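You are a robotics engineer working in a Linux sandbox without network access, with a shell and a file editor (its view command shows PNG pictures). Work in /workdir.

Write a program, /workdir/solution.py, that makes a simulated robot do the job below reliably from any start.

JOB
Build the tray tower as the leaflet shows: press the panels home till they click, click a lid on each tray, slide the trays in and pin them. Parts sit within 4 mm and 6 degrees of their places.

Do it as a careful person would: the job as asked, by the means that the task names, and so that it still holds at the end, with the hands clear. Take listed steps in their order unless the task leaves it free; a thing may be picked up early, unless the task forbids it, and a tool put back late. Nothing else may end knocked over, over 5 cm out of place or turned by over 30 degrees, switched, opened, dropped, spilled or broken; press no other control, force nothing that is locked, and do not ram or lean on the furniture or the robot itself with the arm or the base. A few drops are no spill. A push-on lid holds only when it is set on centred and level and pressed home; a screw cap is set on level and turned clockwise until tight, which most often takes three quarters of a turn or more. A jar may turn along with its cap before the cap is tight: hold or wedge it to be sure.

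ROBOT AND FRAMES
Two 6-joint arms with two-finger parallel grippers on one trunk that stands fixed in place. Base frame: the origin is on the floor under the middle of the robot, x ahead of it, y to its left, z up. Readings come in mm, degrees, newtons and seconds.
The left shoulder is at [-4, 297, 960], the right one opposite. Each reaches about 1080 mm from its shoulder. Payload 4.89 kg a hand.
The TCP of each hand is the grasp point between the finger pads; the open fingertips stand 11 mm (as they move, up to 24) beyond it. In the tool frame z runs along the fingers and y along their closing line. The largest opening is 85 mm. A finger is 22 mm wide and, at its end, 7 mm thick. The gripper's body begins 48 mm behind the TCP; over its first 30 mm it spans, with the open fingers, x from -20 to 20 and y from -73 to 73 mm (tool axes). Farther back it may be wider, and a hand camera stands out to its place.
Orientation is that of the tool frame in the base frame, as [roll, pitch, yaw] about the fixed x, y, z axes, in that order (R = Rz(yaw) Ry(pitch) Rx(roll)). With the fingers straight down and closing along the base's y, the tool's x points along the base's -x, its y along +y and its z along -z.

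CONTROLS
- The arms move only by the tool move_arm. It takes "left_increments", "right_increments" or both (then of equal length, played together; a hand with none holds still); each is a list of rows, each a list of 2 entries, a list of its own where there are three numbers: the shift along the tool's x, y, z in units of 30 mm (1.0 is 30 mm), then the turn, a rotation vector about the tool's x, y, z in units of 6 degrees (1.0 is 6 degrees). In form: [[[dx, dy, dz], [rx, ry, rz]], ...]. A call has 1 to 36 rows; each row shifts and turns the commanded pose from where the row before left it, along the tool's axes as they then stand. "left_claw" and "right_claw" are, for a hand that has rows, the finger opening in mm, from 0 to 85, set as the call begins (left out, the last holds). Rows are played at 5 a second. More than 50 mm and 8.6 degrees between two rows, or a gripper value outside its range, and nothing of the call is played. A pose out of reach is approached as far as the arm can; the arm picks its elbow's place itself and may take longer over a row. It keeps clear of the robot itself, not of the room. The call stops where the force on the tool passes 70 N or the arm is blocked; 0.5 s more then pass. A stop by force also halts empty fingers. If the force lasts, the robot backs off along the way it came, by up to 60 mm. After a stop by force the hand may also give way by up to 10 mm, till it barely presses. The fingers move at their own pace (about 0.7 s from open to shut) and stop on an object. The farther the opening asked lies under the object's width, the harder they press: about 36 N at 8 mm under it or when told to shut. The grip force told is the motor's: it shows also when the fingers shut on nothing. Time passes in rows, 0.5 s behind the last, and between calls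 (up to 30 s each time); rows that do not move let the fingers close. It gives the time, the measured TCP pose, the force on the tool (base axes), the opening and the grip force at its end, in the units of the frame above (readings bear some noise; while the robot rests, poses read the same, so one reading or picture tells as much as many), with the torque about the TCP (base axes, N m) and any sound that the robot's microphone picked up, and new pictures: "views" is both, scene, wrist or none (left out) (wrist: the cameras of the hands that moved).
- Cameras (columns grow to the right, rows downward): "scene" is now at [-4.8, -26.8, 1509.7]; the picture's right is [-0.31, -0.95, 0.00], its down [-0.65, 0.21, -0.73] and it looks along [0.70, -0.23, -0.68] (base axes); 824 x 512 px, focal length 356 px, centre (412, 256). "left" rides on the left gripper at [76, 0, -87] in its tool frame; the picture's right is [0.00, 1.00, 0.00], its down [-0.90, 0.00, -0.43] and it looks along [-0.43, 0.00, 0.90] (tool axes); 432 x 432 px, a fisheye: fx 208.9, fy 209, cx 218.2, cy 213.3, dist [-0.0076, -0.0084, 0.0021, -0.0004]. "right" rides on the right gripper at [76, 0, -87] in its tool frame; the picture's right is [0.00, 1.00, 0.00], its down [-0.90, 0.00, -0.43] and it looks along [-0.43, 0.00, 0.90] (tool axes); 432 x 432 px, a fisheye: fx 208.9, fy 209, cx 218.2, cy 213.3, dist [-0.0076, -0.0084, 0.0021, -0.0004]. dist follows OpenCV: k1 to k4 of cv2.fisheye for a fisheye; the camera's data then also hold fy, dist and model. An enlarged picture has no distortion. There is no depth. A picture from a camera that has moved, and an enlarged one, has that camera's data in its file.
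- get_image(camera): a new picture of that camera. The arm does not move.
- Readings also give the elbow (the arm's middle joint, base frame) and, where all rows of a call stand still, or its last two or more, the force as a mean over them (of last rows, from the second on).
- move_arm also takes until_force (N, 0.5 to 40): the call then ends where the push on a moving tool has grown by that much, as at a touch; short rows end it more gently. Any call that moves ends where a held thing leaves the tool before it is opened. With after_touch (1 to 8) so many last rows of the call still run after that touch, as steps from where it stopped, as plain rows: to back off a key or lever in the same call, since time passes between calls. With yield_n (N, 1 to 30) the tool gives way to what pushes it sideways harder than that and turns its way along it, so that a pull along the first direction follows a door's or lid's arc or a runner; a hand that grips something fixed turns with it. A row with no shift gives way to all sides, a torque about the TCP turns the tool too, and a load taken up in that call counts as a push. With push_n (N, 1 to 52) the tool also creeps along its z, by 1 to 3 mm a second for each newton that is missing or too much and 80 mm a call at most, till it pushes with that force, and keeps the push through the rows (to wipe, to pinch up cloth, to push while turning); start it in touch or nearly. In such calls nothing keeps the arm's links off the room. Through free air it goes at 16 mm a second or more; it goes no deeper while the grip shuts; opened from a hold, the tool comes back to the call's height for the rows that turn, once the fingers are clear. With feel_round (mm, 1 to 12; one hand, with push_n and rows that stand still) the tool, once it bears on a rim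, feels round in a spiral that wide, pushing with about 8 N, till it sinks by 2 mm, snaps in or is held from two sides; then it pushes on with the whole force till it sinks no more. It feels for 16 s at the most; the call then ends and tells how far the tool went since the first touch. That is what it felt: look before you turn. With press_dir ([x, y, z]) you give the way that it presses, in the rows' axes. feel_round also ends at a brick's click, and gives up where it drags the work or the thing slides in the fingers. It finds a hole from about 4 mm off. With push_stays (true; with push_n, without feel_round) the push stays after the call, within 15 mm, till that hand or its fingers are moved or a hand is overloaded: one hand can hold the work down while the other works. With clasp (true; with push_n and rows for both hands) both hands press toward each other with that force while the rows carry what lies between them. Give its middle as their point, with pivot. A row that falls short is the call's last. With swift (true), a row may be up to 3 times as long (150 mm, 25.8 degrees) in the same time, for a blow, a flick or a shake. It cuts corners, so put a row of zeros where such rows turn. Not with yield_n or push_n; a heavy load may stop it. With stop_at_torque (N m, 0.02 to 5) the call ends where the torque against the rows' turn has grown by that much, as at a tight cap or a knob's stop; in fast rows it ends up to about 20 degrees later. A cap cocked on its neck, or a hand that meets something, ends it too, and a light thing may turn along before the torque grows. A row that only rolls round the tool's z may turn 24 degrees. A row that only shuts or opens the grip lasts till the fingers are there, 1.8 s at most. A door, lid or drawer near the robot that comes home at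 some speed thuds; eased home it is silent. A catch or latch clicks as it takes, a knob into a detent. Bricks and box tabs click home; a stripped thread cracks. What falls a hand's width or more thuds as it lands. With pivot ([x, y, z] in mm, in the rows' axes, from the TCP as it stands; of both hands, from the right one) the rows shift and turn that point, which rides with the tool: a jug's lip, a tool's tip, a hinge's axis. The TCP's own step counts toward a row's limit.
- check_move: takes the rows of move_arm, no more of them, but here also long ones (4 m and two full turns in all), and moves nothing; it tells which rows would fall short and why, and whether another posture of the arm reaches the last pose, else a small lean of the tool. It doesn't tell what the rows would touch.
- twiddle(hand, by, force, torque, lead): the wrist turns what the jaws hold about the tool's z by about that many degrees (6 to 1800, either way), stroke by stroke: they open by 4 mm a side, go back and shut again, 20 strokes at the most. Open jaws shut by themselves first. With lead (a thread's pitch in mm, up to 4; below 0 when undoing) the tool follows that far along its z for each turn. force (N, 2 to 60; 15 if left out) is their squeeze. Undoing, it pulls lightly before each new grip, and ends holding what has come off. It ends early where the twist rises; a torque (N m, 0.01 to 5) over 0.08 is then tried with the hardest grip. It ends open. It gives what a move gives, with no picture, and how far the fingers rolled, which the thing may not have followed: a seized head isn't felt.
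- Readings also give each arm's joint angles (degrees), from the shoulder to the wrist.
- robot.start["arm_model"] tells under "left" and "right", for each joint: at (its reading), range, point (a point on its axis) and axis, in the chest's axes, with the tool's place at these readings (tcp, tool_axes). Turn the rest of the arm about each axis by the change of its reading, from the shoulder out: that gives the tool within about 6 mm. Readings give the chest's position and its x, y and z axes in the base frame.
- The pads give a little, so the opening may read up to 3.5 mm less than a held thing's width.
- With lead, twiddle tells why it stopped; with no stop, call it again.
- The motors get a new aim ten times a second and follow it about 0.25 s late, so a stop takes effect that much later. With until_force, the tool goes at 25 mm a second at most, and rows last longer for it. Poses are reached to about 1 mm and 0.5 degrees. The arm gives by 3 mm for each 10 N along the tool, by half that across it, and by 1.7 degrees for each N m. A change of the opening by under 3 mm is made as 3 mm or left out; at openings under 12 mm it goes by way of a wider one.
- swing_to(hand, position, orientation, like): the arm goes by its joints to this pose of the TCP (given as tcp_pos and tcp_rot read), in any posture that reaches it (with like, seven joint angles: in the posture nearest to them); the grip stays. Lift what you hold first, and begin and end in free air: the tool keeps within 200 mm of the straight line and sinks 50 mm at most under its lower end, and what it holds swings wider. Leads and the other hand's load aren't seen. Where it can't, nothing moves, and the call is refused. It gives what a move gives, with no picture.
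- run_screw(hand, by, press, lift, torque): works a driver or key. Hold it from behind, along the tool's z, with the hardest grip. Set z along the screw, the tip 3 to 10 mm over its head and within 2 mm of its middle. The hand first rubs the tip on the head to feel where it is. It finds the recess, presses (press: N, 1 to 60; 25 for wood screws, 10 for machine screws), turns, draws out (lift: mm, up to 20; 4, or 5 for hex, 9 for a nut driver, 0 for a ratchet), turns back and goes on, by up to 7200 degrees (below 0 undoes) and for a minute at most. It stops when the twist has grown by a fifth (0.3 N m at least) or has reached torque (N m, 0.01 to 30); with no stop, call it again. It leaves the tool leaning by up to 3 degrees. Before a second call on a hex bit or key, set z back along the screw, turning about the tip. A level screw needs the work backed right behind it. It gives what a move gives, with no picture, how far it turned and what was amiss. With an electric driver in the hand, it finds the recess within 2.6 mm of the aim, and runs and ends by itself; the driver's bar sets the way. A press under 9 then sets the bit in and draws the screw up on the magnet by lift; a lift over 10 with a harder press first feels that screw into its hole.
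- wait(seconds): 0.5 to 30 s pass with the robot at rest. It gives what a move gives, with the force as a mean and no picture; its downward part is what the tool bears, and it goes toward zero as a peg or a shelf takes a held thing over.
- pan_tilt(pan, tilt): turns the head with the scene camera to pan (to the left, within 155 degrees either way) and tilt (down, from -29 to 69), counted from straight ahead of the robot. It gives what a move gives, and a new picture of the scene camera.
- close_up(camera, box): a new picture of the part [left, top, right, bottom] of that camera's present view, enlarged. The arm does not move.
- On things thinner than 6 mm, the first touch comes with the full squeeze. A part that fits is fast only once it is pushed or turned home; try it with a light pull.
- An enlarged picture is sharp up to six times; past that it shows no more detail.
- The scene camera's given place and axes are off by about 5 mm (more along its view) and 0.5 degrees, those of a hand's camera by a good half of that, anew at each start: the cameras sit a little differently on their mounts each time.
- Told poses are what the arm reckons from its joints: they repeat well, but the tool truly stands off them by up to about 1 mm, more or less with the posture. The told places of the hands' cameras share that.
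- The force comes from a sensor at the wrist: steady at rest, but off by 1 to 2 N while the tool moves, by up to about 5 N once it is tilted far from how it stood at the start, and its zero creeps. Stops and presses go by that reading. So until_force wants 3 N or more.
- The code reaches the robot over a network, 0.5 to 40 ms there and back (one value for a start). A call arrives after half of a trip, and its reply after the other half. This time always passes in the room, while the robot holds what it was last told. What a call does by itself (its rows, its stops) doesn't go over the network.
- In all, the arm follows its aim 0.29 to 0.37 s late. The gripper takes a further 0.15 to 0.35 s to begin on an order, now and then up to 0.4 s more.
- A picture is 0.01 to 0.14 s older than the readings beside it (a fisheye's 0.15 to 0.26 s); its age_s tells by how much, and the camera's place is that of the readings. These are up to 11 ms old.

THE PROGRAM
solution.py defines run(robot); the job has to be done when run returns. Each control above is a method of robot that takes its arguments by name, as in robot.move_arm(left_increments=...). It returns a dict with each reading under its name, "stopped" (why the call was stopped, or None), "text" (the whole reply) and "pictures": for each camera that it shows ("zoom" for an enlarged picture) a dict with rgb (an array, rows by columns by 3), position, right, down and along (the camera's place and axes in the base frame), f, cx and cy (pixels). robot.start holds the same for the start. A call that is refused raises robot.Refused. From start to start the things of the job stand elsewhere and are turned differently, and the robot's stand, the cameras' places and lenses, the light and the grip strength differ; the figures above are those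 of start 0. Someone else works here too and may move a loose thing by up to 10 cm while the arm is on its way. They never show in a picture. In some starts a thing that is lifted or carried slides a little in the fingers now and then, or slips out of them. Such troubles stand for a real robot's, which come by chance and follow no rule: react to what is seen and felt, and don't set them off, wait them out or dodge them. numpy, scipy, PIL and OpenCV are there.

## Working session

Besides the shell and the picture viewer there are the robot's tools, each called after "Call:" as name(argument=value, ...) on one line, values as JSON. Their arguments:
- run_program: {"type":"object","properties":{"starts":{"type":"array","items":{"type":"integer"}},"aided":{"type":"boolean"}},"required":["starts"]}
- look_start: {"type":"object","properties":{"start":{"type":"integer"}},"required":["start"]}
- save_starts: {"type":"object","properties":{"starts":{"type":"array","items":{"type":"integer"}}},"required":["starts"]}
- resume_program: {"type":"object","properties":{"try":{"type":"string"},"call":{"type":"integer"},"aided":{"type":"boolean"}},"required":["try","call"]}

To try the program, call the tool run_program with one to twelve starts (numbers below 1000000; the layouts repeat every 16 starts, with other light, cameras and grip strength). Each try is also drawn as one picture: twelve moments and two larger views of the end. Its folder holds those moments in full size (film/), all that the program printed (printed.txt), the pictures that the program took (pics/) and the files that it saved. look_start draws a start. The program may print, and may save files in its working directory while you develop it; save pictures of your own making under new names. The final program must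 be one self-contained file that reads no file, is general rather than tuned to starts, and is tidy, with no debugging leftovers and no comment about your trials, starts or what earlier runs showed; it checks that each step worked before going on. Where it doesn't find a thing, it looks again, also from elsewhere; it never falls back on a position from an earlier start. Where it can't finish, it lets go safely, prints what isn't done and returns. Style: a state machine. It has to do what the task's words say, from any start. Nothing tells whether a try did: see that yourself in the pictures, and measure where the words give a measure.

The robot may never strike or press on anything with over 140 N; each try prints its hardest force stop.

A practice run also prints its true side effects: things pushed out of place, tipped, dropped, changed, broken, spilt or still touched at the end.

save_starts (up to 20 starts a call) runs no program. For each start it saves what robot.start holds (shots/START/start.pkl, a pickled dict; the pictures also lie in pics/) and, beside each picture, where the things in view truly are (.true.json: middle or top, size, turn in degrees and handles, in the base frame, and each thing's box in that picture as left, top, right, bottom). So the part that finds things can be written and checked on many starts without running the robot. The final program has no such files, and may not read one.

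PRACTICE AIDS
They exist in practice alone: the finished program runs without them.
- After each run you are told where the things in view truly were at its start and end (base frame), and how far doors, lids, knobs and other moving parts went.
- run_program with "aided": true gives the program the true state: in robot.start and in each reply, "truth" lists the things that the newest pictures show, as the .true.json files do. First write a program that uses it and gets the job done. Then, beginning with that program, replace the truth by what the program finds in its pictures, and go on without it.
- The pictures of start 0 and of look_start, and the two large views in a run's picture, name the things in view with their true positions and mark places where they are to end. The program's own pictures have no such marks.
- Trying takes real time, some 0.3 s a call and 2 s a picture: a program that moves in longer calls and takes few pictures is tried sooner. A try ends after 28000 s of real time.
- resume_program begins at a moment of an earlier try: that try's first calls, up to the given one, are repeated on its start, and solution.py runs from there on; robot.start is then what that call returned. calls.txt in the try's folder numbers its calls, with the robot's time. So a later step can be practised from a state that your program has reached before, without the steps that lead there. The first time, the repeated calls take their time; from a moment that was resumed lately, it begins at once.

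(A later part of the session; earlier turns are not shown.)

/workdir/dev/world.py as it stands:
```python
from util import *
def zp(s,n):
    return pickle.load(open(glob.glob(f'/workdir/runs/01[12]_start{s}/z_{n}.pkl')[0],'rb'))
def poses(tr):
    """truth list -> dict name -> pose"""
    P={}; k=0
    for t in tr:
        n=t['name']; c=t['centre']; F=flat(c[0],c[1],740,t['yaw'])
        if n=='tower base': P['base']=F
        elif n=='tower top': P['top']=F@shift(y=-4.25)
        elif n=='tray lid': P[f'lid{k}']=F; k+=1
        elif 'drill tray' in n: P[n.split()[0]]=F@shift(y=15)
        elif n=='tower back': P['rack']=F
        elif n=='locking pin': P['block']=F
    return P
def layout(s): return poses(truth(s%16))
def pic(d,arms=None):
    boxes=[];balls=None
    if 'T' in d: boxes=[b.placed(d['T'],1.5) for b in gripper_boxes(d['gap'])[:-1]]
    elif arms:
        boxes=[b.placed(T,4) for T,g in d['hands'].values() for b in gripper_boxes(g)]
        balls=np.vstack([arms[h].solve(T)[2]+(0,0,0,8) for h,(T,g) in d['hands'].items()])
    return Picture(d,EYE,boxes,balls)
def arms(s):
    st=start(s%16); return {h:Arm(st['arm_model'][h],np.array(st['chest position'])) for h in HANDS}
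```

```bash
cd /workdir; grep -v "^   \(down\|press\|cal \|find\)" runs/019_start47/log.txt | cut -c1-230 | head -330
```

```text
   -- SURVEY 0.00 
   table 0.92 0.97 
   table 1.08 0.98 
   -- SEARCH 9.00 
   calibrated left [-1.13  2.11  2.71  0.16  0.24  0.23 -0.32  2.22  0.73 -0.03] 1.77 
   holder back 0.87 137 #6.0
   holder purple 0.96 154 #6.1
   holder teal 0.92 138 #6.2
   locate rack [3.81 1.27 0.7  0.07] 0.98 0.90 356 [0.15 0.1  0.05] #6.3
   locate block [ 1.14  3.37  0.21 -0.17] 1.00 1.00 17 [0.58 0.62 1.01] #6.4
   locate leaflet [-0.9  -2.53  0.04  0.37] 0.91 0.91 65 [0.99 0.4  0.17] #6.5
   locate base [ 0.41 -0.56 -0.35  0.05] 1.00 1.00 176 [0.47 0.19 0.23] #6.6
   locate top [  0.82  13.08   1.72 179.88] 0.73 0.87 128 [0.62 0.32 0.41] #6.7
   locate lid 2 [-4.87  0.84 -0.38  0.26] 1.00 1.00 102 [0.54 1.19 0.64] #6.8
   locate lid 3 [ 4.37  4.23 -0.14  0.15] 1.00 1.00 102 [1.5  0.41 0.99] #6.9
   locate table [ 4.79 -5.4   1.24 -0.06] 0.92 0.92 93 [1.84 0.92 0.12] #6.10
   holder back 0.94 113 #7.0
   holder purple 0.96 100 #7.1
   holder teal 0.90 11 #7.2
   holder pin 0.97 62 #7.3
   locate rack [ 0.82 -0.57 -0.32 -0.16] 0.92 0.92 194 [0.25 0.42 0.18] #7.4
   locate block [1.92 3.99 0.82 0.19] 0.98 0.98 64 [0.21 0.37 0.76] #7.5
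   locate yellow [ 8.53 -3.08 -0.86 -0.64] 0.90 0.90 124 [1.5  1.33 0.83] #7.6
   locate leaflet [ 1.49 -0.64  0.45  0.03] 1.00 1.00 35 [1.78 1.36 0.54] #7.7
   locate base [ 0.92 -0.19 -0.44  0.01] 0.92 0.97 104 [0.83 1.19 0.32] #7.8
   locate top [-2.02 -0.19 -1.3   0.29] 1.00 1.00 128 [0.38 0.41 0.4 ] #7.9
   locate lid 2 [-0.83  0.08  0.2   0.07] 1.00 0.95 102 [1.07 0.51 0.79] #7.10
   locate table [-0.42 -0.61 -1.37  0.06] 0.57 0.57 169 [1.25 0.87 0.11] #7.11
   locate green [4.72 5.73 0.02 0.05] 1.00 1.00 131 [0.3  0.34 0.34] #8.0
   locate yellow [-3.76  4.29  1.21  1.11] 0.98 0.99 130 [0.35 0.25 0.37] #8.1
   locate red [-6.32 -4.12 -0.38  0.08] 0.97 0.92 119 [0.53 0.4  0.34] #8.2
   locate blue [ 5.2  -6.53 -0.04  0.91] 0.76 0.76 38 [1.94 0.59 2.21] #8.3
   locate leaflet [ 4.52 -0.07  1.02 -0.1 ] 1.00 1.00 35 [1.39 0.59 0.37] #8.4
   locate base [0.8  2.14 1.29 0.08] 0.57 0.82 188 [0.5  0.37 0.25] #8.5
   locate top [ 7.52 -0.15 -0.38 -0.35] 0.90 0.80 10 [3.56 2.42 4.45] #8.6
   locate lid 1 [7.98 2.92 0.49 0.24] 1.00 0.95 108 [0.66 0.31 0.64] #8.7
   locate lid 2 [ 0.58 -3.03 -0.24 -0.27] 1.00 1.00 102 [0.67 0.48 0.67] #8.8
   locate lid 3 [-1.72  2.23  0.19 -0.18] 1.00 1.00 102 [0.49 0.42 0.56] #8.9
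   locate lid 4 [-2.54 -8.3   0.25 -0.16] 1.00 1.00 102 [0.3  0.59 0.54] #8.10
   locate table [ 1.87 -2.19 -1.21 -0.03] 0.71 0.71 112 [1.01 1.19 0.15] #8.11
   -- PLAN 53.00 
   move back base left (0, 6, 24, 0.0, False, (0, 0, 10)) 30.00 30.00 
   -- PICK 53.00 
   holder back 0.84 140 #9.0
   holder purple 0.96 205 #9.1
   holder teal 0.87 3 #9.2
   locate rack [-1.38  0.66  0.54  0.11] 0.99 0.90 251 [0.07 0.07 0.03] #9.3
   grip 5.90 [ 0.3 -0.5  0.5] 
   lift 5.90 [ 0.5 -0.1 -0.4] 
   -- CARRY 72.90 
   load back firm [-0.92 -0.54 -0.05 -0.01  0.02  0.1 ] 0.76 0.76 0.90 173 TRUE-prior [-0.5  0.7  0.3] -fit [0.4 1.2 0.4] tilt 0 0.20 #10.0
   locate base [-1.15  0.96  0.26 -0.07] 0.69 0.83 178 [0.07 0.08 0.08] #10.1
   load back slid [ 0.26 -0.45  0.46 -0.06 -0.75  0.04] 0.73 0.79 0.87 171 TRUE-prior [0.7 0.9 1. ] -fit [1.4 1.3 0.5] tilt 0 0.60 #11.0
   locate base [-0.06 -0.05 -0.51 -0.  ] 0.73 0.85 172 [0.07 0.08 0.07] #11.1
   -- PRESS 80.20 
     * move_arm None ['heard: snap']
   home [-1.46  0.29  0.19] [-1.2 -0.7  8.8] 
   -- RELEASE 92.70 
   -- CHECK 97.20 
   locate base [ 0.23  0.34 -0.22 -0.17] 0.81 0.85 203 [0.05 0.05 0.05] #12.0
   -- PLAN 97.20 
   move purple base left (0, 6, 24, 0.0, False, (0, 0, 10)) 30.00 30.00 
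   -- PICK 97.20 
   holder purple 0.89 140 #13.0
   holder teal 0.90 144 #13.1
   locate rack [ 0.29  0.85 -0.29  0.09] 0.99 0.89 277 [0.09 0.07 0.03] #13.2
   grip 5.90 [ 0.4 -0.7  0.3] 
   lift 5.90 [ 0.3 -0.1 -0.8] 
   -- CARRY 113.90 
   load purple slid [-0.44 -0.22 -0.21  0.04 -0.01  0.25] 0.86 0.89 0.85 216 TRUE-prior [ 0.7  0.6 -0.1] -fit [1.2 0.9 0.1] tilt 1 0.60 #14.0
   locate base [ 0.72  0.13  0.31 -0.15] 1.00 0.96 173 [0.07 0.09 0.08] #14.1
   load purple firm [-0.18 -0.4  -0.17 -0.01 -0.02  0.02] 0.97 0.97 0.92 215 TRUE-prior [1.2 0.1 0.9] -fit [1.4 0.5 1.1] tilt 0 0.10 #15.0
   locate base [ 0.1   0.4   0.24 -0.01] 1.00 0.95 167 [0.07 0.08 0.07] #15.1
   -- PRESS 121.20 
     * move_arm None ['heard: snap']
   home [0.11 0.24 0.18] [-1.5 -0.6  9.1] 
   -- RELEASE 133.30 
   -- CHECK 137.60 
   locate base [-0.06 -0.73  0.23 -0.17] 1.00 0.89 212 [0.06 0.07 0.04] #16.0
   -- PLAN 137.60 
   move teal base left (0, 6, 24, 0.0, False, (0, 0, 10)) 30.00 30.00 
   -- PICK 137.60 
   holder teal 0.91 139 #17.0
   locate rack [ 0.13 -0.77  0.   -0.06] 1.00 0.91 194 [0.07 0.06 0.04] #17.1
   grip 5.90 [-0.3  0.   0.2] 
   lift 5.90 [ 0.3 -0.3 -0.1] 
   -- CARRY 153.50 
   load teal firm [-0.28 -0.47 -0.13 -0.    0.03  0.12] 0.88 0.88 0.95 215 TRUE-prior [ 1.  -0.7 -0.1] -fit [ 1.3 -0.2  0.1] tilt 0 0.30 #18.0
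   locate base [-0.35 -0.62  0.09  0.1 ] 1.00 0.96 148 [0.08 0.08 0.08] #18.1
   load teal firm [-0.5   0.23  0.26  0.03 -0.04 -0.01] 0.99 0.99 0.99 215 TRUE-prior [1.4 0.2 0.5] -fit [2.  0.  0.2] tilt 0 0.30 #19.0
   locate base [ 0.25  0.6  -0.32 -0.04] 1.00 0.88 150 [0.08 0.08 0.08] #19.1
   -- PRESS 159.20 
     * move_arm None ['heard: snap']
   home [-0.16  0.05 -0.72] [-1.2 -1.2  7.9] 
   -- RELEASE 171.40 
   -- CHECK 175.90 
   locate base [-0.16 -0.45 -0.51  0.07] 1.00 0.91 182 [0.06 0.06 0.04] #20.0
   -- PLAN 175.90 
   move top base left (0, 14, 31, 0.0, False, (0, 0, 10)) 30.00 24.00 
   -- PICK 175.90 
   locate top [ 0.67 -0.66  1.1  -0.33] 1.00 1.00 106 [0.04 0.05 0.08] #21.0
   grip 13.90 [ 0.1 -0.4  0.9] 
   lift 13.90 [ 0.1  0.  -0.7] 
   -- CARRY 192.10 
   load top firm [ 1.04 -0.31  0.28  0.05  0.24  0.17] 0.96 0.96 0.92 184 TRUE-prior [ 0.8 -0.4  1.3] -fit [-0.3 -0.1  1. ] tilt 0 0.10 #22.0
   locate base [-0.22 -0.83  0.11  0.05] 1.00 0.93 65 [0.14 0.07 0.15] #22.1
   load top firm [-0.44 -0.07 -0.34 -0.01  0.11  0.06] 0.98 0.98 0.96 182 TRUE-prior [-0.3  0.1  1.5] -fit [0.1 0.1 1.8] tilt 0 0.50 #23.0
   locate base [-0.1  -0.24  0.04  0.05] 1.00 0.92 63 [0.13 0.07 0.13] #23.1
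   -- PRESS 201.90 
     * move_arm None ['heard: snap']
   home [-0.46  0.08  1.32] [-5.  -1.3 23. ] 
   -- RELEASE 210.90 
   -- CHECK 215.50 
   locate base [-0.1   0.37  0.8  -0.02] 0.92 0.84 131 [0.14 0.06 0.06] #24.0
   -- PLAN 215.50 
   move lid 2 green left (0, 12, 29, 0.0, False, (0, 0, 10)) 30.00 20.00 
   -- PICK 215.50 
   locate lid 2 [ 0.46  2.39  0.9  -0.09] 1.00 0.97 81 [0.08 0.15 0.22] #25.0
   grip 11.90 [ 0.2 -0.3  0.7] 
   lift 11.90 [ 0.3  0.2 -0.1] 
   -- CARRY 231.90 
   load lid 2 firm [-0.67 -0.12 -0.05  0.03 -0.06  0.04] 0.94 0.94 0.93 73 TRUE-prior [ 1.1 -0.1 -0.3] -fit [ 1.8  0.  -0.2] tilt 0 0.10 #26.0
   locate green [-0.81  0.91  0.43 -0.06] 0.96 0.95 48 [0.31 0.07 0.3 ] #26.1
   load lid 2 slid [-0.3  -0.12  0.17  0.1   0.14  0.1 ] 0.80 0.88 0.93 72 TRUE-prior [1.  0.7 0.5] -fit [1.2 0.8 0.3] tilt 0 0.20 #27.0
   locate green [ 0.33 -0.01  0.2  -0.03] 1.00 0.98 44 [0.41 0.06 0.39] #27.1
   -- PRESS 240.00 
     * move_arm None ['heard: snap']
   home [0.4  0.48 0.6 ] [-5.6  0.8 19.3] 
   -- RELEASE 247.80 
   -- CHECK 252.40 
   locate green [0.44 0.05 1.06 0.05] 0.99 0.97 105 [0.07 0.06 0.1 ] #28.0
   -- PLAN 252.40 
   move green base left (25, 26, 40, 3.5, False, (0, 0, 10)) 21.50 16.00 
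   -- PICK 252.40 
   locate green [ 0.31 -0.36 -0.39  0.01] 0.97 0.95 122 [0.05 0.22 0.07] #29.0
   grip 26.10 [-0.3 -0.1  1.6] 
   lift 26.10 [-0.6  0.2  0.6] 
   -- CARRY 267.30 
     * move_arm stopped in row 8 (left hand): the held thing left the tool; the commanded pose is now the measured one ['heard: thud']
carry: the left hand was stopped on its way: stopped in row 8 (left hand): the held thing left the tool; the commanded pose is now the measured one
   -- RECOVER 269.40 
   -- SEARCH 270.80 
   locate yellow [-1.47  0.75 -0.06  1.5 ] 0.74 0.78 119 [0.54 0.36 0.45] #30.0
   locate red [ 1.07 -0.88  0.78 -0.47] 1.00 0.94 121 [0.31 0.32 0.32] #30.1
   locate blue [ 3.24  0.08 -0.   -1.4 ] 1.00 1.00 55 [1.52 0.66 1.12] #30.2
   locate leaflet [ 1.   -0.13  0.19  0.92] 1.00 1.00 14 [2.4  0.9  0.92] #30.3
   locate base [ 1.77  1.57 -0.74  0.08] 0.16 0.65 85 [1.25 0.51 0.57] #30.4
   locate lid 1 [ 0.4   0.41 -0.57 -0.23] 1.00 1.00 102 [0.47 0.35 0.55] #30.5
   locate lid 3 [-0.17  0.15 -0.33  0.06] 1.00 1.00 55 [0.87 0.45 0.88] #30.6
   locate lid 4 [ 0.03 -0.35 -0.49 -0.24] 1.00 1.00 98 [0.5  0.57 0.62] #30.7
   locate table [ 0.95 -2.21  1.63  0.02] 0.85 0.85 185 [0.72 0.63 0.08] #30.8
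   -- PLAN 273.20 
   move green None left (0, 54, 68, 0.0, False, (0, 0, 10)) 25.45 20.00 
   -- PICK 273.20 
   locate green [-0.26  0.35  1.53  0.14] 0.99 0.95 129 [0.05 0.06 0.07] #31.0
   grip 53.50 [-0.3  0.   0.2] 
   lift 53.50 [-0.2 -0.3 -0.7] 
   -- CARRY 297.20 
   load green firm [-0.39 -0.36  0.01 -0.14 -0.13  0.05] 0.98 0.98 0.97 151 TRUE-prior [0.6 0.4 0.9] -fit [1.  0.7 0.9] tilt 0 0.20 #32.0
   -- LAY 299.20 
   -- RELEASE 313.10 
   -- CHECK 317.40 
   locate green [ 0.25 -0.09  1.27  0.04] 1.00 0.97 129 [0.05 0.06 0.07] #33.0
   -- PLAN 317.40 
   move green base left (25, 26, 40, 3.5, False, (0, 0, 10)) 20.95 16.00 
   -- PICK 317.40 
   locate green [-0.24 -0.46  0.06  0.04] 0.99 0.99 122 [0.05 0.22 0.07] #34.0
   grip 26.10 [-0.5  0.   1.8] 
   lift 26.10 [-0.5 -0.1  0.4] 
   -- CARRY 332.40 
   locate base [12.75 -6.45  0.95  0.12] 1.00 0.90 152 [0.06 0.09 0.08] #35.0
   load green firm [-0.24 -0.48 -0.25 -0.01 -0.23 -0.02] 0.78 0.78 0.84 50 TRUE-prior [ 1.3 -0.1  0.3] -fit [1.7 0.4 0.7] tilt 0 0.20 #36.0
   load green firm [ 0.59  0.04 -0.23 -0.    0.12  0.  ] 0.75 0.75 0.82 50 TRUE-prior [1.8 1.4 1. ] -fit [1.1 1.4 1.2] tilt 0 0.20 #37.0
   -- SLIDE 342.30 
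   slide [  0.86 -79.78   7.05] [-0.67 -0.75  0.6 ] None 
   slide [ -0.24 -63.58   2.17] [-0.11 -0.78  0.8 ] None 
   midway base [ 2.02  1.11  0.09 -0.01  0.   -0.04] 0.66 85 26.13 0.12 92 #38.0
   slide [-0.18  2.13  2.06] [-0.59 -2.03  0.6 ] None 
   -- RELEASE 357.70 
   -- CHECK 361.80 
   locate base [-0.05  2.45 -0.06  0.15] 1.00 0.85 171 [0.06 0.09 0.07] #39.0
   tray green [ 0.11  1.15  0.06 -0.   -0.01  0.24] 1.00 0.93 97 [0.46 0.2  0.48] #39.1
   -- PLAN 364.10 
   move lid 3 yellow left (0, 12, 29, 0.0, False, (0, 0, 10)) 23.80 20.00 
   -- PICK 364.10 
   locate lid 3 [ 0.03 -0.31  0.31 -0.03] 1.00 0.98 84 [0.07 0.11 0.19] #40.0
   grip 11.90 [ 0.  -0.6  0.8] 
   lift 11.90 [ 0.1  0.  -0.3] 
   -- CARRY 380.30 
   load lid 3 slid [-1.31 -0.34 -0.11 -0.07  1.25  0.1 ] 0.68 0.81 0.81 72 TRUE-prior [1.6 0.  0.5] -fit [2.4 0.3 0.6] tilt 0 1.40 #41.0
   locate yellow [ 0.61  0.28  0.4  -0.25] 1.00 1.00 50 [0.25 0.06 0.25] #41.1
   load lid 3 firm [ 1.66 -0.44 -0.19 -0.04 -0.75  0.05] 0.72 0.72 0.82 73 TRUE-prior [1.9 0.8 0.4] -fit [0.6 1.3 0.6] tilt 1 0.90 #42.0
   locate yellow [ 0.18 -0.11  0.15 -0.1 ] 1.00 1.00 45 [0.31 0.06 0.3 ] #42.1
   -- PRESS 385.80 
     * move_arm None ['heard: snap']
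   home [0.47 0.05 0.62] [-5.9  0.7 21. ] 
   -- RELEASE 397.80 
   -- CHECK 402.70 
   locate yellow [ 0.08 -0.19  0.65 -0.15] 1.00 0.94 108 [0.07 0.06 0.09] #43.0
   -- PLAN 402.70 
   move yellow base left (15, 26, 40, 2.5, False, (0, 0, 10)) 21.03 16.00 
   -- PICK 402.70 
   locate yellow [0.34 0.04 0.02 0.04] 0.96 0.97 112 [0.06 0.19 0.06] #44.0
   grip 26.10 [0.  0.4 1.5] 
   lift 26.10 [-0.2 -0.3 -0.5] 
   -- CARRY 416.90 
     * move_arm stopped in row 5 (left hand): the held thing left the tool; the commanded pose is now the measured one ['heard: thud']
carry: the left hand was stopped on its way: stopped in row 5 (left hand): the held thing left the tool; the commanded pose is now the measured one
   -- RECOVER 418.30 
   -- SEARCH 420.80 
   locate block [-0.    0.   -0.82  0.  ] 0.00 0.00 0 [inf inf inf] #45.0
   locate red [-2.11 -0.45 -0.45  0.15] 0.68 0.68 81 [1.21 0.68 0.91] #45.1
   locate blue [-0.    0.    0.04  0.  ] 0.00 0.00 0 [inf inf inf] #45.2
   locate leaflet [ 3.99  0.21  1.13 -0.05] 1.00 1.00 23 [1.68 2.96 0.47] #45.3
   locate base [ 1.16 -0.27  1.05 -0.07] 0.76 0.81 253 [0.16 0.29 0.14] #45.4
   locate lid 1 [-0.24 -1.14  0.16  0.01] 1.00 1.00 85 [1.46 0.57 1.  ] #45.5
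   locate lid 4 [-0.   -0.    0.23 -0.  ] 0.00 0.00 0 [inf inf inf] #45.6
   locate table [-1.88  2.23 -2.58  0.07] 0.73 0.73 110 [1.13 1.41 0.16] #45.7
   -- PLAN 425.20 
   move yellow base left (15, 26, 40, 2.5, False, (0, 0, 10)) 15.38 16.00 
   -- PICK 425.20 
   locate yellow [ 0.16  1.03  1.33 -0.12] 1.00 0.95 110 [0.06 0.21 0.06] #46.0
   grip 26.10 [-0.2 -0.5  1. ] 
   lift 26.10 [-0.1 -0.1 -0.2] 
   -- CARRY 443.20 
   locate base [-0.88  0.09 -0.82  0.14] 1.00 0.94 150 [0.06 0.08 0.08] #47.0
   load yellow firm [-0.6   0.    0.28 -0.14 -0.2   0.11] 0.86 0.86 0.89 53 TRUE-prior [0.6 0.5 1.4] -fit [1.3 0.5 1.3] tilt 0 0.20 #48.0
   load yellow firm [-0.18 -0.   -0.13 -0.08 -0.07  0.07] 0.83 0.83 0.87 53 TRUE-prior [1.5 0.2 1.2] -fit [1.7 0.2 1.4] tilt 0 0.30 #49.0
   -- SLIDE 453.00 
   slide [ -0.38 -80.2    6.7 ] [-0.1  -0.63  0.3 ] None 
   slide [  0.5  -63.6    2.72] [-0.3  -0.27  0.3 ] None 
   midway base [ 0.06  1.04 -0.39  0.02 -0.   -0.11] 0.91 99 25.14 0.15 36 #50.0
   slide [-0.05  1.64  1.04] [-0.61 -0.82  0.6 ] None 
   -- RELEASE 468.30 
   -- CHECK 472.40 
   locate base [-0.19  0.47 -0.19 -0.01] 1.00 0.84 170 [0.06 0.08 0.07] #51.0
   tray yellow [0.39 0.69 0.06 0.   0.01 0.33] 1.00 0.87 97 [0.45 0.19 0.46] #51.1
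   -- PLAN 474.50 
   move lid 1 red left (10, 36, 53, 3.0, False, (0, 0, 10)) 19.07 17.05 
   -- PICK 474.50 
   locate lid 1 [-0.89  0.34  0.8   0.13] 1.00 1.00 108 [0.11 0.06 0.13] #52.0
   grip 36.00 [-0.1 -0.2  0.9] 
   lift 36.00 [0.4 0.1 0.1] 
   -- CARRY 491.70 
     * move_arm stopped in row 5 (left hand): the held thing left the tool; the commanded pose is now the measured one []
carry: the left hand was stopped on its way: stopped in row 5 (left hand): the held thing left the tool; the commanded pose is now the measured one
   -- RECOVER 493.10 
   -- SEARCH 497.80 
   locate red [-0.42  0.5   0.77  0.04] 1.00 1.00 130 [0.26 0.29 0.27] #53.0
   locate blue [-0.88 -0.92 -0.01 -1.31] 1.00 1.00 38 [2.4  0.63 2.37] #53.1
   locate leaflet [3.4  0.67 1.31 0.91] 0.85 0.89 33 [2.15 1.08 0.9 ] #53.2
   locate base [ 0.76  1.33  0.58 -0.17] 0.55 0.81 143 [0.98 0.91 0.35] #53.3
   locate lid 4 [ 0.85 -0.84 -0.15  0.29] 1.00 1.00 102 [0.74 1.04 0.72] #53.4
   locate table [ 0.6  -2.59 -1.15  0.49] 0.80 0.80 128 [0.59 0.79 0.1 ] #53.5
   -- PLAN 500.70 
   move lid 1 red left (10, 36, 53, 3.0, False, (0, 0, 10)) 17.49 16.56 
   -- PICK 500.70 
   locate lid 1 [-0.69  0.16  0.89  0.11] 1.00 1.00 108 [0.11 0.06 0.13] #54.0
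   grip 36.00 [-0.1  0.2  1.1] 
   lift 36.00 [ 0.1 -0.1  0.1] 
   -- CARRY 517.00 
   load lid 1 firm [ 0.17 -0.11  0.01 -0.06 -0.02  0.17] 0.99 0.99 0.98 85 TRUE-prior [1.  0.3 0.8] -fit [0.8 0.4 0.8] tilt 0 0.20 #55.0
   locate red [-0.76 -0.28 -0.33  0.13] 1.00 1.00 74 [0.12 0.1  0.12] #55.1
   load lid 1 firm [-0.09  0.16 -0.17 -0.04 -0.1  -0.01] 1.00 1.00 1.00 85 TRUE-prior [ 1.4 -0.2  0.6] -fit [ 1.5 -0.3  0.7] tilt 0 0.30 #56.0
   locate red [-1.12 -1.29 -1.25 -0.07] 1.00 0.94 70 [0.3  0.36 0.15] #56.1
   -- PRESS 522.30 
     * move_arm None ['heard: snap']
   home [-0.15  0.51  0.81] [-4.9 -0.5 20.8] 
   -- RELEASE 534.00 
   -- CHECK 538.70 
   locate red [ 1.08  0.34  0.91 -0.09] 0.92 0.94 133 [0.12 0.05 0.11] #57.0
   -- PLAN 538.70 
   move red base left (35, 26, 40, 4.5, False, (0, 0, 10)) 7.60 20.00 
   -- PICK 538.70 
pick: the left hand finds no clear way
   -- RECOVER 538.70 
   -- SEARCH 543.50 
   locate red [ 0.27  0.54 -0.59  0.07] 1.00 0.99 133 [0.39 0.26 0.29] #58.0
   locate blue [ 1.71 -0.22 -0.63  0.1 ] 1.00 1.00 126 [1.76 0.65 0.98] #58.1
   locate leaflet [0.15 0.5  0.06 3.39] 1.00 1.00 6 [2.82 1.31 1.19] #58.2
   locate base [ 0.    0.   -0.93 -0.  ] 0.00 0.00 0 [inf inf inf] #58.3
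   locate lid 4 [ 0.48 -1.52  0.02  0.3 ] 1.00 1.00 102 [0.53 1.17 0.68] #58.4
   locate table [-0.76  0.67 -1.87  0.13] 0.81 0.81 136 [0.59 1.06 0.12] #58.5
   -- PLAN 545.30 
   move red base left (40, 26, 40, 5.0, False, (0, 0, 10)) 8.15 24.00 
   -- PICK 545.30 
pick: the left hand finds no clear way
   -- RECOVER 545.30 
   -- SEARCH 547.50 
   locate red [ 0.08 -0.24  0.19  0.05] 1.00 0.97 133 [0.39 0.27 0.29] #59.0
   locate blue [ 2.21  0.12 -0.69  0.16] 1.00 1.00 126 [1.78 0.68 1.01] #59.1
   locate leaflet [0.12 0.77 0.07 3.39] 1.00 1.00 6 [2.82 1.3  1.19] #59.2
   locate base [ 0.    0.   -0.93 -0.  ] 0.00 0.00 0 [inf inf inf] #59.3
   locate lid 4 [ 0.86 -1.73  0.03  0.42] 1.00 1.00 102 [0.53 1.18 0.68] #59.4
   locate table [-0.44  0.47 -1.81  0.18] 0.80 0.80 136 [0.61 1.1  0.13] #59.5
   -- PLAN 548.80 
   move red base left (30, 26, 40, 4.0, False, (0, 0, 10)) 6.94 16.00 
   -- PICK 548.80 
pick: the left hand finds no clear way
   -- RECOVER 548.80 
   -- SEARCH 550.90 
   locate red [-0.55 -0.08 -0.47 -0.12] 0.69 0.82 127 [0.33 0.43 0.31] #60.0
   locate leaflet [1.12 0.9  0.57 2.6 ] 0.85 0.88 27 [2.63 1.25 1.29] #60.1
   locate lid 4 [ 0.9  -1.56 -0.27  0.2 ] 1.00 1.00 102 [0.86 1.46 0.86] #60.2
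   locate table [-0.08 -1.63 -1.31  0.28] 0.89 0.93 81 [0.55 0.92 0.12] #60.3
   -- PLAN 553.40 
   move red base left (25, 26, 40, 3.5, False, (0, 0, 10)) 5.15 16.00 
   -- PICK 553.40 
pick: the left hand finds no clear way
   -- RECOVER 553.40 
   -- SEARCH 555.30 
   locate red [ 0.95 -0.23  0.21 -0.09] 0.88 0.93 126 [0.26 0.35 0.3 ] #61.0
   locate blue [-0.    0.    0.04  0.  ] 0.00 0.00 0 [inf inf inf] #61.1
   locate leaflet [-0.    0.   -0.04  0.  ] 0.00 0.00 0 [inf inf inf] #61.2
   locate base [ 0.    0.   -0.93 -0.  ] 0.00 0.00 0 [inf inf inf] #61.3
   locate lid 4 [-0.   -0.    0.23 -0.  ] 0.00 0.00 0 [inf inf inf] #61.4
   locate table [-0.24 -2.52 -1.   -0.01] 0.74 0.74 110 [0.99 0.82 0.11] #61.5
   -- PLAN 560.50 
   move red base left (20, 26, 40, 3.0, False, (0, 0, 10)) 4.95 20.00 
   -- PICK 560.50 
pick: the left hand finds no clear way
   -- RECOVER 560.50 
   -- SEARCH 562.10 
   locate rack [-0.    0.   -0.64  0.  ] 0.00 0.00 0 [inf inf inf] #62.0
   locate block [-0.    0.   -0.82  0.  ] 0.00 0.00 0 [inf inf inf] #62.1
   locate red [-0.34  0.32 -0.05  0.05] 0.99 0.99 135 [0.65 0.22 0.37] #62.2
   locate blue [ 3.31 -1.87 -0.49  0.27] 1.00 1.00 96 [1.54 1.17 0.72] #62.3
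   locate leaflet [-0.    0.   -0.04  0.  ] 0.00 0.00 0 [inf inf inf] #62.4
   locate base [ 0.    0.   -0.93 -0.  ] 0.00 0.00 0 [inf inf inf] #62.5
   locate lid 4 [ 0.31 -1.23  1.02  0.03] 1.00 1.00 79 [0.29 0.91 0.62] #62.6
```

View /workdir/runs/019_start47/film.png

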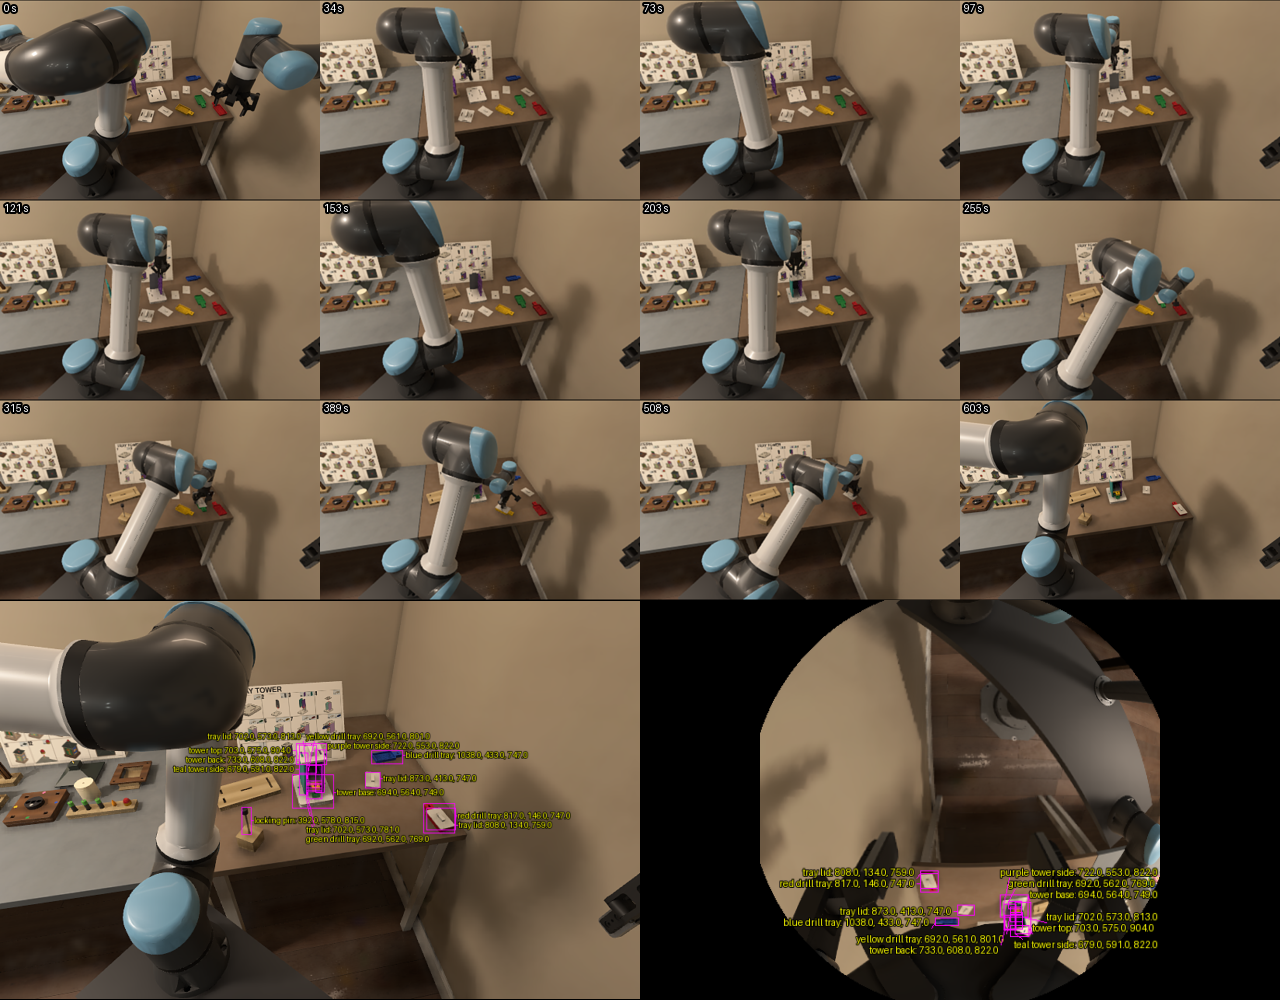

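```bash
cd /workdir; grep -v "^   \(down\|press\|cal \|find\|locate\)" runs/019_start47/log.txt | cut -c1-200 | tail -75; cat dev/tplan.py; tail -60 runs/019_start47/calls.txt | cut -c1-200
```

```text
   lift 36.00 [ 0.1 -0.1  0.1] 
   -- CARRY 517.00 
   load lid 1 firm [ 0.17 -0.11  0.01 -0.06 -0.02  0.17] 0.99 0.99 0.98 85 TRUE-prior [1.  0.3 0.8] -fit [0.8 0.4 0.8] tilt 0 0.20 #55.0
   load lid 1 firm [-0.09  0.16 -0.17 -0.04 -0.1  -0.01] 1.00 1.00 1.00 85 TRUE-prior [ 1.4 -0.2  0.6] -fit [ 1.5 -0.3  0.7] tilt 0 0.30 #56.0
   -- PRESS 522.30 
     * move_arm None ['heard: snap']
   home [-0.15  0.51  0.81] [-4.9 -0.5 20.8] 
   -- RELEASE 534.00 
   -- CHECK 538.70 
   -- PLAN 538.70 
   move red base left (35, 26, 40, 4.5, False, (0, 0, 10)) 7.60 20.00 
   -- PICK 538.70 
pick: the left hand finds no clear way
   -- RECOVER 538.70 
   -- SEARCH 543.50 
   -- PLAN 545.30 
   move red base left (40, 26, 40, 5.0, False, (0, 0, 10)) 8.15 24.00 
   -- PICK 545.30 
pick: the left hand finds no clear way
   -- RECOVER 545.30 
   -- SEARCH 547.50 
   -- PLAN 548.80 
   move red base left (30, 26, 40, 4.0, False, (0, 0, 10)) 6.94 16.00 
   -- PICK 548.80 
pick: the left hand finds no clear way
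   -- RECOVER 548.80 
   -- SEARCH 550.90 
   -- PLAN 553.40 
   move red base left (25, 26, 40, 3.5, False, (0, 0, 10)) 5.15 16.00 
   -- PICK 553.40 
pick: the left hand finds no clear way
   -- RECOVER 553.40 
   -- SEARCH 555.30 
   -- PLAN 560.50 
   move red base left (20, 26, 40, 3.0, False, (0, 0, 10)) 4.95 20.00 
   -- PICK 560.50 
pick: the left hand finds no clear way
   -- RECOVER 560.50 
   -- SEARCH 562.10 
   -- PLAN 565.00 
   move red base left (-30, 26, 40, 5.5, False, (0, 0, 10)) 7.02 16.00 
   -- PICK 565.00 
pick: the left hand finds no clear way
   -- RECOVER 565.00 
   -- SEARCH 567.30 
   -- PLAN 569.70 
   move red base left (-20, 26, 40, 4.0, False, (0, 0, 10)) 4.95 20.00 
   -- PICK 569.70 
pick: the left hand finds no clear way
   -- RECOVER 569.70 
   -- SEARCH 572.40 
   -- PLAN 576.40 
   move red base left (-40, 26, 40, 7.0, False, (0, 0, 10)) 7.69 24.00 
   -- PICK 576.40 
pick: the left hand finds no clear way
   -- RECOVER 576.40 
   -- SEARCH 579.10 
   -- PLAN 583.30 
   move red base left (35, 26, 40, 4.5, False, (0, 0, 10)) 8.16 20.00 
   -- PICK 583.30 
pick: the left hand finds no clear way
   -- RECOVER 583.30 
   -- SEARCH 584.70 
   -- PLAN 586.00 
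   move red base left (30, 26, 40, 4.0, False, (0, 0, 10)) 7.02 16.00 
   -- PICK 586.00 
pick: the left hand finds no clear way
   -- RECOVER 586.00 
   -- SEARCH 587.30 
   -- PLAN 589.70 
   move red base left (40, 26, 40, 5.0, False, (0, 0, 10)) 7.69 24.00 
   -- PICK 589.70 
pick: the left hand finds no clear way
   -- FINISH 589.70 
Not done: red, blue, pin
from world import *
class FakeRobot:
    Refused=RuntimeError
    def __init__(s,st): s.start=st
def statics(s):
    import os
    fn=f'/workdir/dev/stat{s}.pkl'
    if os.path.exists(fn): return pickle.load(open(fn,'rb'))
    d=zp(s+16,'zoom'); p=pic(d,arms(s)); L=layout(s); A=[];B=[]
    for n in (*TRAYS,'base','top'):
        f=Fit([(SHAPES[n],EYE)],L[n],p,(30,30,8,.1,.1,4))
        if f.quality>.6: A.append(L[n][:3,3]); B.append(p.project(f.place[:3,3]))
    def res(x):
        p.frame=p.told@from_twist(x); return np.r_[(p.project(np.array(A))-B).ravel(),x/[5,5,12,.5,.5,.5]*.5]
    res(least_squares(res,np.zeros(6)).x)
    T=Fit([(SHAPES['table'],EYE)],d['table'],p,(25,25,.1,.1,.1,2)).place
    bl=[b.placed(v,2) for k,v in L.items() for b in SHAPES[k.rstrip('0123')].boxes]+[b.placed(L['rack']@IN_HOLDER[n],4) for n in PANELS for b in SHAPES[n].boxes]
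    G=Finder(p,T,bl).find([(SHAPES['leaflet'],EYE)],swing=35)
    if G is None: print('no leaflet',s); G=T@flat(455,480,0,0)
    pickle.dump((T,G),open(fn,'wb')); return T,G
def world(s):
    link=Link(FakeRobot(start(s))); parts=make_parts(); room=Room(list(parts.values()))
    T,G=statics(s); room.table.put(T); parts['leaflet'].put(G)
    for k,v in layout(s).items(): parts[k if k[:3]!='lid' else f'lid {int(k[3])+1}'].put(v)
    hands=[Hand(h,link,room) for h in HANDS]; hands[0].other,hands[1].other=hands[::-1]
    return link,parts,room,hands
def describe(m,pl):
    t=m.thing.place@m.grasp.tool; lean=np.degrees(np.arcsin(-m.grasp.tool[2,0]))
    where=m.seat.parent.name if m.seat.parent else 'TABLE(%.0f,%.0f)'%(np.linalg.norm(m.seat.offset[:2,3]-m.thing.place[:2,3]),wrap(heading(m.seat.offset)-heading(m.thing.place)))
    return f"{m.thing.name}>{where} {m.hand.name[0]} w{m.grasp.width} l{lean:.0f} m{min(pl.pick_margin(m.hand,m.thing,m.grasp),99):.0f}/{min(pl.seat_margin(m.hand,m.thing,m.grasp,m.seat),99):.0f}"
def why(room,hand,tool,gap,load=None,beside=(),skip=None):
    j,sp,b=hand.arm.solve(tool[None]); lo,hi=hand.arm.limits.T; ot=apply(inv(room.table.place),b[0,:,:3]); r=b[0,:,3]
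    t=dict(joint=3*np.minimum(j-lo-4,hi-j-4).min(),reach=sp[0]-7,swing=3*(62-abs(j[0,4]-90)),wall=(ot[:,1]-r-7).min(),tab=(ot[:,2]-r-12).min())
    if min(t.values())>-25:
        t['bare']=room.margin(hand,[tool],gap,load,ignore=room.things)
        for x in room.things:
            m=room.margin(hand,[tool],gap,load,ignore=[y for y in room.things if y is not x],beside=beside)
            if m<t['bare'] and x is not skip: t[x.name]=m
    k=min(t,key=t.get); return f'{k}{t[k]:.0f}'
def explain(pl,name):
    t=pl.parts[name]; room=pl.room
    if name in TRAYS and not t.children: t=[x for x in room.standing() if x.kind=='lid'][0]
    name=t.name; print(name,'open',pl.stands_well(pl.base,0),'at',apply(inv(room.table.place),t.place[:3,3]),heading(inv(room.table.place)@t.place))
    for h in pl.hands:
        print(h.name,' '.join(f'w{g.width}l{g.lean}:{why(room,h,t.place@g.tool,g.opening,beside=t.family(),skip=t)}' for g in grasps_of(t) if g.lean in (0,20,40,-20,-40) and (h is pl.favourite)))
if __name__=='__main__':
  for s in map(int,sys.argv[1:]):
    link,parts,room,hands=world(s); T=room.table.place
    for h,out,off,z in ((hands[0],380,55 if heading(T)>20 else 30,1200),(hands[1],380,8,1200)):
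        P=flat(h.foot[0],h.foot[1],z,heading(T)+off)@shift(x=out); y=apply(inv(T),P[:3,3])[1]; P=T@shift(y=max(0,230-y))@inv(T)@P
        h.rests_at(shift(*P[:3,3])@pointing(heading(T))); h.aim=h.rest
    pl=Planner(room,parts,hands); pl.favourite=min(hands,key=lambda h:np.linalg.norm(h.foot-apply(T,(200,330,0)))); pl.favourite.calibrated=True; out=[]; t0=time.time()
    for name in (*PANELS,'top',*TRAYS,'pin'):
        for k in range(6):
            t1=time.time(); m=pl.next_move(name)
            if m is None: explain(pl,name); out.append(f'{name} NONE!!!'); parts[name].put(IN_TOWER[name],parts['base']); parts[name].fitted=True; break
            ok=room.route(m.hand,m.hand.aim,shift(z=HOVER)@m.thing.place@m.grasp.tool,m.grasp.opening,None)
            out.append(describe(m,pl)+('' if ok else ' NOWAY!!!')+(f' [{time.time()-t1:.0f}s]' if time.time()-t1>3 else ''))
            m.thing.put(m.seat.offset,m.seat.parent); pl.favourite=m.hand; m.hand.calibrated=True; m.hand.other.aim=m.hand.other.rest; m.hand.aim=m.seat.place(m.seat.way_out)@m.grasp.tool
            if m.seat.parent is parts['base']: m.thing.fitted=True; break
    print(s,f'{time.time()-t0:.0f}s','; '.join(out),flush=True)
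334 509.6 s move_arm
335 510.6 s move_arm
336 511.7 s move_arm
337 512.7 s move_arm
338 514.8 s move_arm
339 517.0 s move_arm
340 520.2 s move_arm
341 520.3 s close_up
342 522.3 s move_arm
343 522.4 s close_up
344 523.5 s move_arm
345 524.5 s move_arm
346 525.5 s move_arm
347 526.6 s move_arm
348 527.6 s move_arm
349 529.0 s move_arm
350 530.3 s move_arm
351 531.5 s move_arm
352 532.8 s move_arm
353 534.0 s move_arm
354 535.4 s move_arm
355 536.7 s move_arm
356 538.7 s move_arm
357 538.7 s close_up
358 540.8 s move_arm
359 543.5 s move_arm
360 545.3 s move_arm
361 545.3 s get_image
362 547.5 s move_arm
363 548.8 s move_arm
364 548.8 s get_image
365 550.9 s move_arm
366 553.4 s move_arm
367 553.4 s get_image
368 555.3 s move_arm
369 560.5 s move_arm
370 560.6 s get_image
371 562.1 s move_arm
372 565.0 s move_arm
373 565.0 s get_image
374 566.2 s move_arm
375 567.3 s move_arm
376 569.7 s move_arm
377 569.7 s get_image
378 570.9 s move_arm
379 572.4 s move_arm
380 576.4 s move_arm
381 576.4 s get_image
382 577.6 s move_arm
383 579.1 s move_arm
384 583.3 s move_arm
385 583.4 s get_image
386 584.7 s move_arm
387 586.0 s move_arm
388 586.0 s get_image
389 587.3 s move_arm
390 589.7 s move_arm
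391 589.8 s get_image
392 598.1 s move_arm
393 603.1 s move_arm
```

```bash
cd /workdir; for s in 35 44 52 51; do echo == $s; grep -B7 -A6 "does not come up" runs/019_start$s/log.txt | cut -c1-220; done
```

```text
== 35
   -- PLAN 138.50 
   move teal base right (0, 6, 24, 0.0, False, (0, 0, 10)) 30.00 30.00 
   -- PICK 138.50 
   holder teal 0.92 141 #16.0
   locate rack [-0.18  0.07  0.04 -0.03] 1.00 0.95 196 [0.07 0.06 0.04] #16.1
   grip 5.90 [ 0.6  0.  -0.2] 
     * move_arm stopped in row 8 (right hand): the held thing left the tool; the commanded pose is now the measured one []
pick: the teal does not come up
   -- RECOVER 153.90 
   -- SEARCH 156.30 
   holder pin 0.95 61 #17.0
   locate rack [ 0.6  -0.23 -0.03  0.23] 0.95 0.97 158 [0.21 0.15 0.13] #17.1
   locate block [-0.27 -0.53  0.35  0.27] 1.00 0.99 46 [0.32 0.24 0.75] #17.2
   locate yellow [-11.97 -11.97  -0.3    5.99] 0.00 0.00 0 [inf inf inf] #17.3
--
   locate yellow [-0.41  0.31  0.39  0.01] 0.93 0.86 108 [0.07 0.07 0.08] #45.0
   -- PLAN 389.80 
   move yellow base right (15, 26, 40, 2.5, False, (0, 0, 10)) 27.51 16.00 
   -- PICK 389.80 
   locate yellow [ 0.28 -0.6   0.29 -0.01] 1.00 0.98 118 [0.05 0.2  0.06] #46.0
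   grip 26.10 [ 0.2 -0.2 -0.5] 
     * move_arm stopped in row 6 (right hand): the held thing left the tool; the commanded pose is now the measured one []
pick: the yellow does not come up
   -- RECOVER 403.20 
   -- SEARCH 407.60 
   holder pin 1.00 69 #47.0
   locate rack [-2.54 -0.35  0.23 -0.21] 1.00 1.00 47 [1.61 1.26 0.3 ] #47.1
   locate block [ 0.53  1.79  0.49 -0.17] 0.99 0.99 94 [1.29 0.94 1.42] #47.2
   locate red [ 0.39  1.82 -0.22  0.06] 0.62 0.61 119 [1.57 0.52 0.73] #47.3
== 44
   -- PLAN 179.20 
   move teal base left (10, 6, 24, 1.0, False, (0, 0, 10)) 29.84 25.88 
   -- PICK 183.70 
   holder teal 0.93 144 #21.0
   locate rack [ 0.72  0.3  -0.59 -0.08] 1.00 0.96 202 [0.07 0.06 0.04] #21.1
   grip 6.00 [-0.8 -0.7 -0.3] 
     * move_arm stopped in row 8 (left hand): the held thing left the tool; the commanded pose is now the measured one []
pick: the teal does not come up
   -- RECOVER 202.90 
   -- SEARCH 205.60 
   holder pin 0.95 64 #22.0
   locate rack [-0.47 -0.53 -1.09 -0.05] 0.96 0.96 202 [0.24 0.16 0.13] #22.1
   locate block [-0.01  0.34 -0.38 -0.12] 0.99 0.93 69 [0.35 0.47 0.88] #22.2
   locate leaflet [-3.08 -1.62  0.56 -0.21] 1.00 0.89 46 [0.79 0.81 0.22] #22.3
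== 52
   locate red [ 0.34 -0.01 -0.05 -0.09] 0.78 0.82 133 [0.16 0.06 0.15] #50.0
   -- PLAN 468.10 
   move red base right (15, 26, 40, 2.5, False, (0, 0, 10)) 23.17 16.00 
   -- PICK 468.10 
   locate red [-0.02  0.14  0.08 -0.51] 0.97 0.95 113 [0.06 0.22 0.07] #51.0
   grip 26.10 [0.8 0.2 0.7] 
     * move_arm stopped in row 7 (right hand): the held thing left the tool; the commanded pose is now the measured one []
pick: the red does not come up
   -- RECOVER 481.60 
   -- SEARCH 485.90 
   locate blue [-0.2  -0.6   0.03  0.06] 0.83 0.86 120 [0.33 0.41 0.41] #52.0
   locate leaflet [ 0.11  1.17 -2.1   0.58] 1.00 1.00 22 [1.73 0.76 0.98] #52.1
   locate base [ 0.65 -1.46  0.51 -0.5 ] 0.81 0.86 88 [0.79 1.24 0.37] #52.2
   locate lid 4 [ 0.01 -1.79  0.16 -0.41] 1.00 1.00 102 [0.5  1.46 0.74] #52.3
--
   find red (array([ 584.57, -568.2 ]), np.float64(154.28181480819305)) 
   -- PLAN 489.50 
   move red base right (20, 26, 40, 3.0, False, (0, 0, 10)) 23.76 20.00 
   -- PICK 489.50 
   locate red [-0.96  0.55 -0.04 -0.01] 0.97 0.98 116 [0.06 0.22 0.07] #53.0
   grip 26.10 [1.3 0.3 1.2] 
     * move_arm stopped in row 6 (right hand): the held thing left the tool; the commanded pose is now the measured one []
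pick: the red does not come up
   -- RECOVER 501.50 
   -- SEARCH 505.90 
   locate blue [-0.15  0.18 -0.21 -0.16] 0.81 0.84 120 [0.34 0.4  0.43] #54.0
   locate leaflet [ 0.12  1.29 -2.07  0.5 ] 1.00 1.00 24 [1.71 0.75 0.99] #54.1
   locate base [ 0.67 -1.59  0.57 -0.58] 0.68 0.82 88 [0.75 1.12 0.37] #54.2
   locate lid 4 [-0.18 -1.38 -0.15 -0.24] 1.00 1.00 102 [0.49 1.43 0.74] #54.3
== 51
   locate yellow [-0.7   0.01  0.26 -0.02] 0.96 0.90 110 [0.06 0.06 0.08] #47.0
   -- PLAN 464.50 
   move yellow base right (15, 26, 40, 2.5, False, (0, 0, 10)) 20.13 16.00 
   -- PICK 464.50 
   locate yellow [ 0.09  0.1   0.19 -0.  ] 1.00 1.00 110 [0.06 0.21 0.06] #48.0
   grip 25.90 [0.6 1.1 1.2] 
     * move_arm stopped in row 8 (right hand): the held thing left the tool; the commanded pose is now the measured one []
pick: the yellow does not come up
   -- RECOVER 479.00 
   -- SEARCH 483.10 
   holder pin 1.00 69 #49.0
   locate rack [-0.26 -0.51  1.29  0.  ] 1.00 1.00 38 [1.69 1.3  0.32] #49.1
   locate block [ 0.54  0.78  0.29 -0.11] 0.99 0.99 94 [0.95 1.3  1.38] #49.2
   locate red [ 0.34  0.99  0.72 -0.41] 0.62 0.61 119 [1.56 0.54 0.73] #49.3
```

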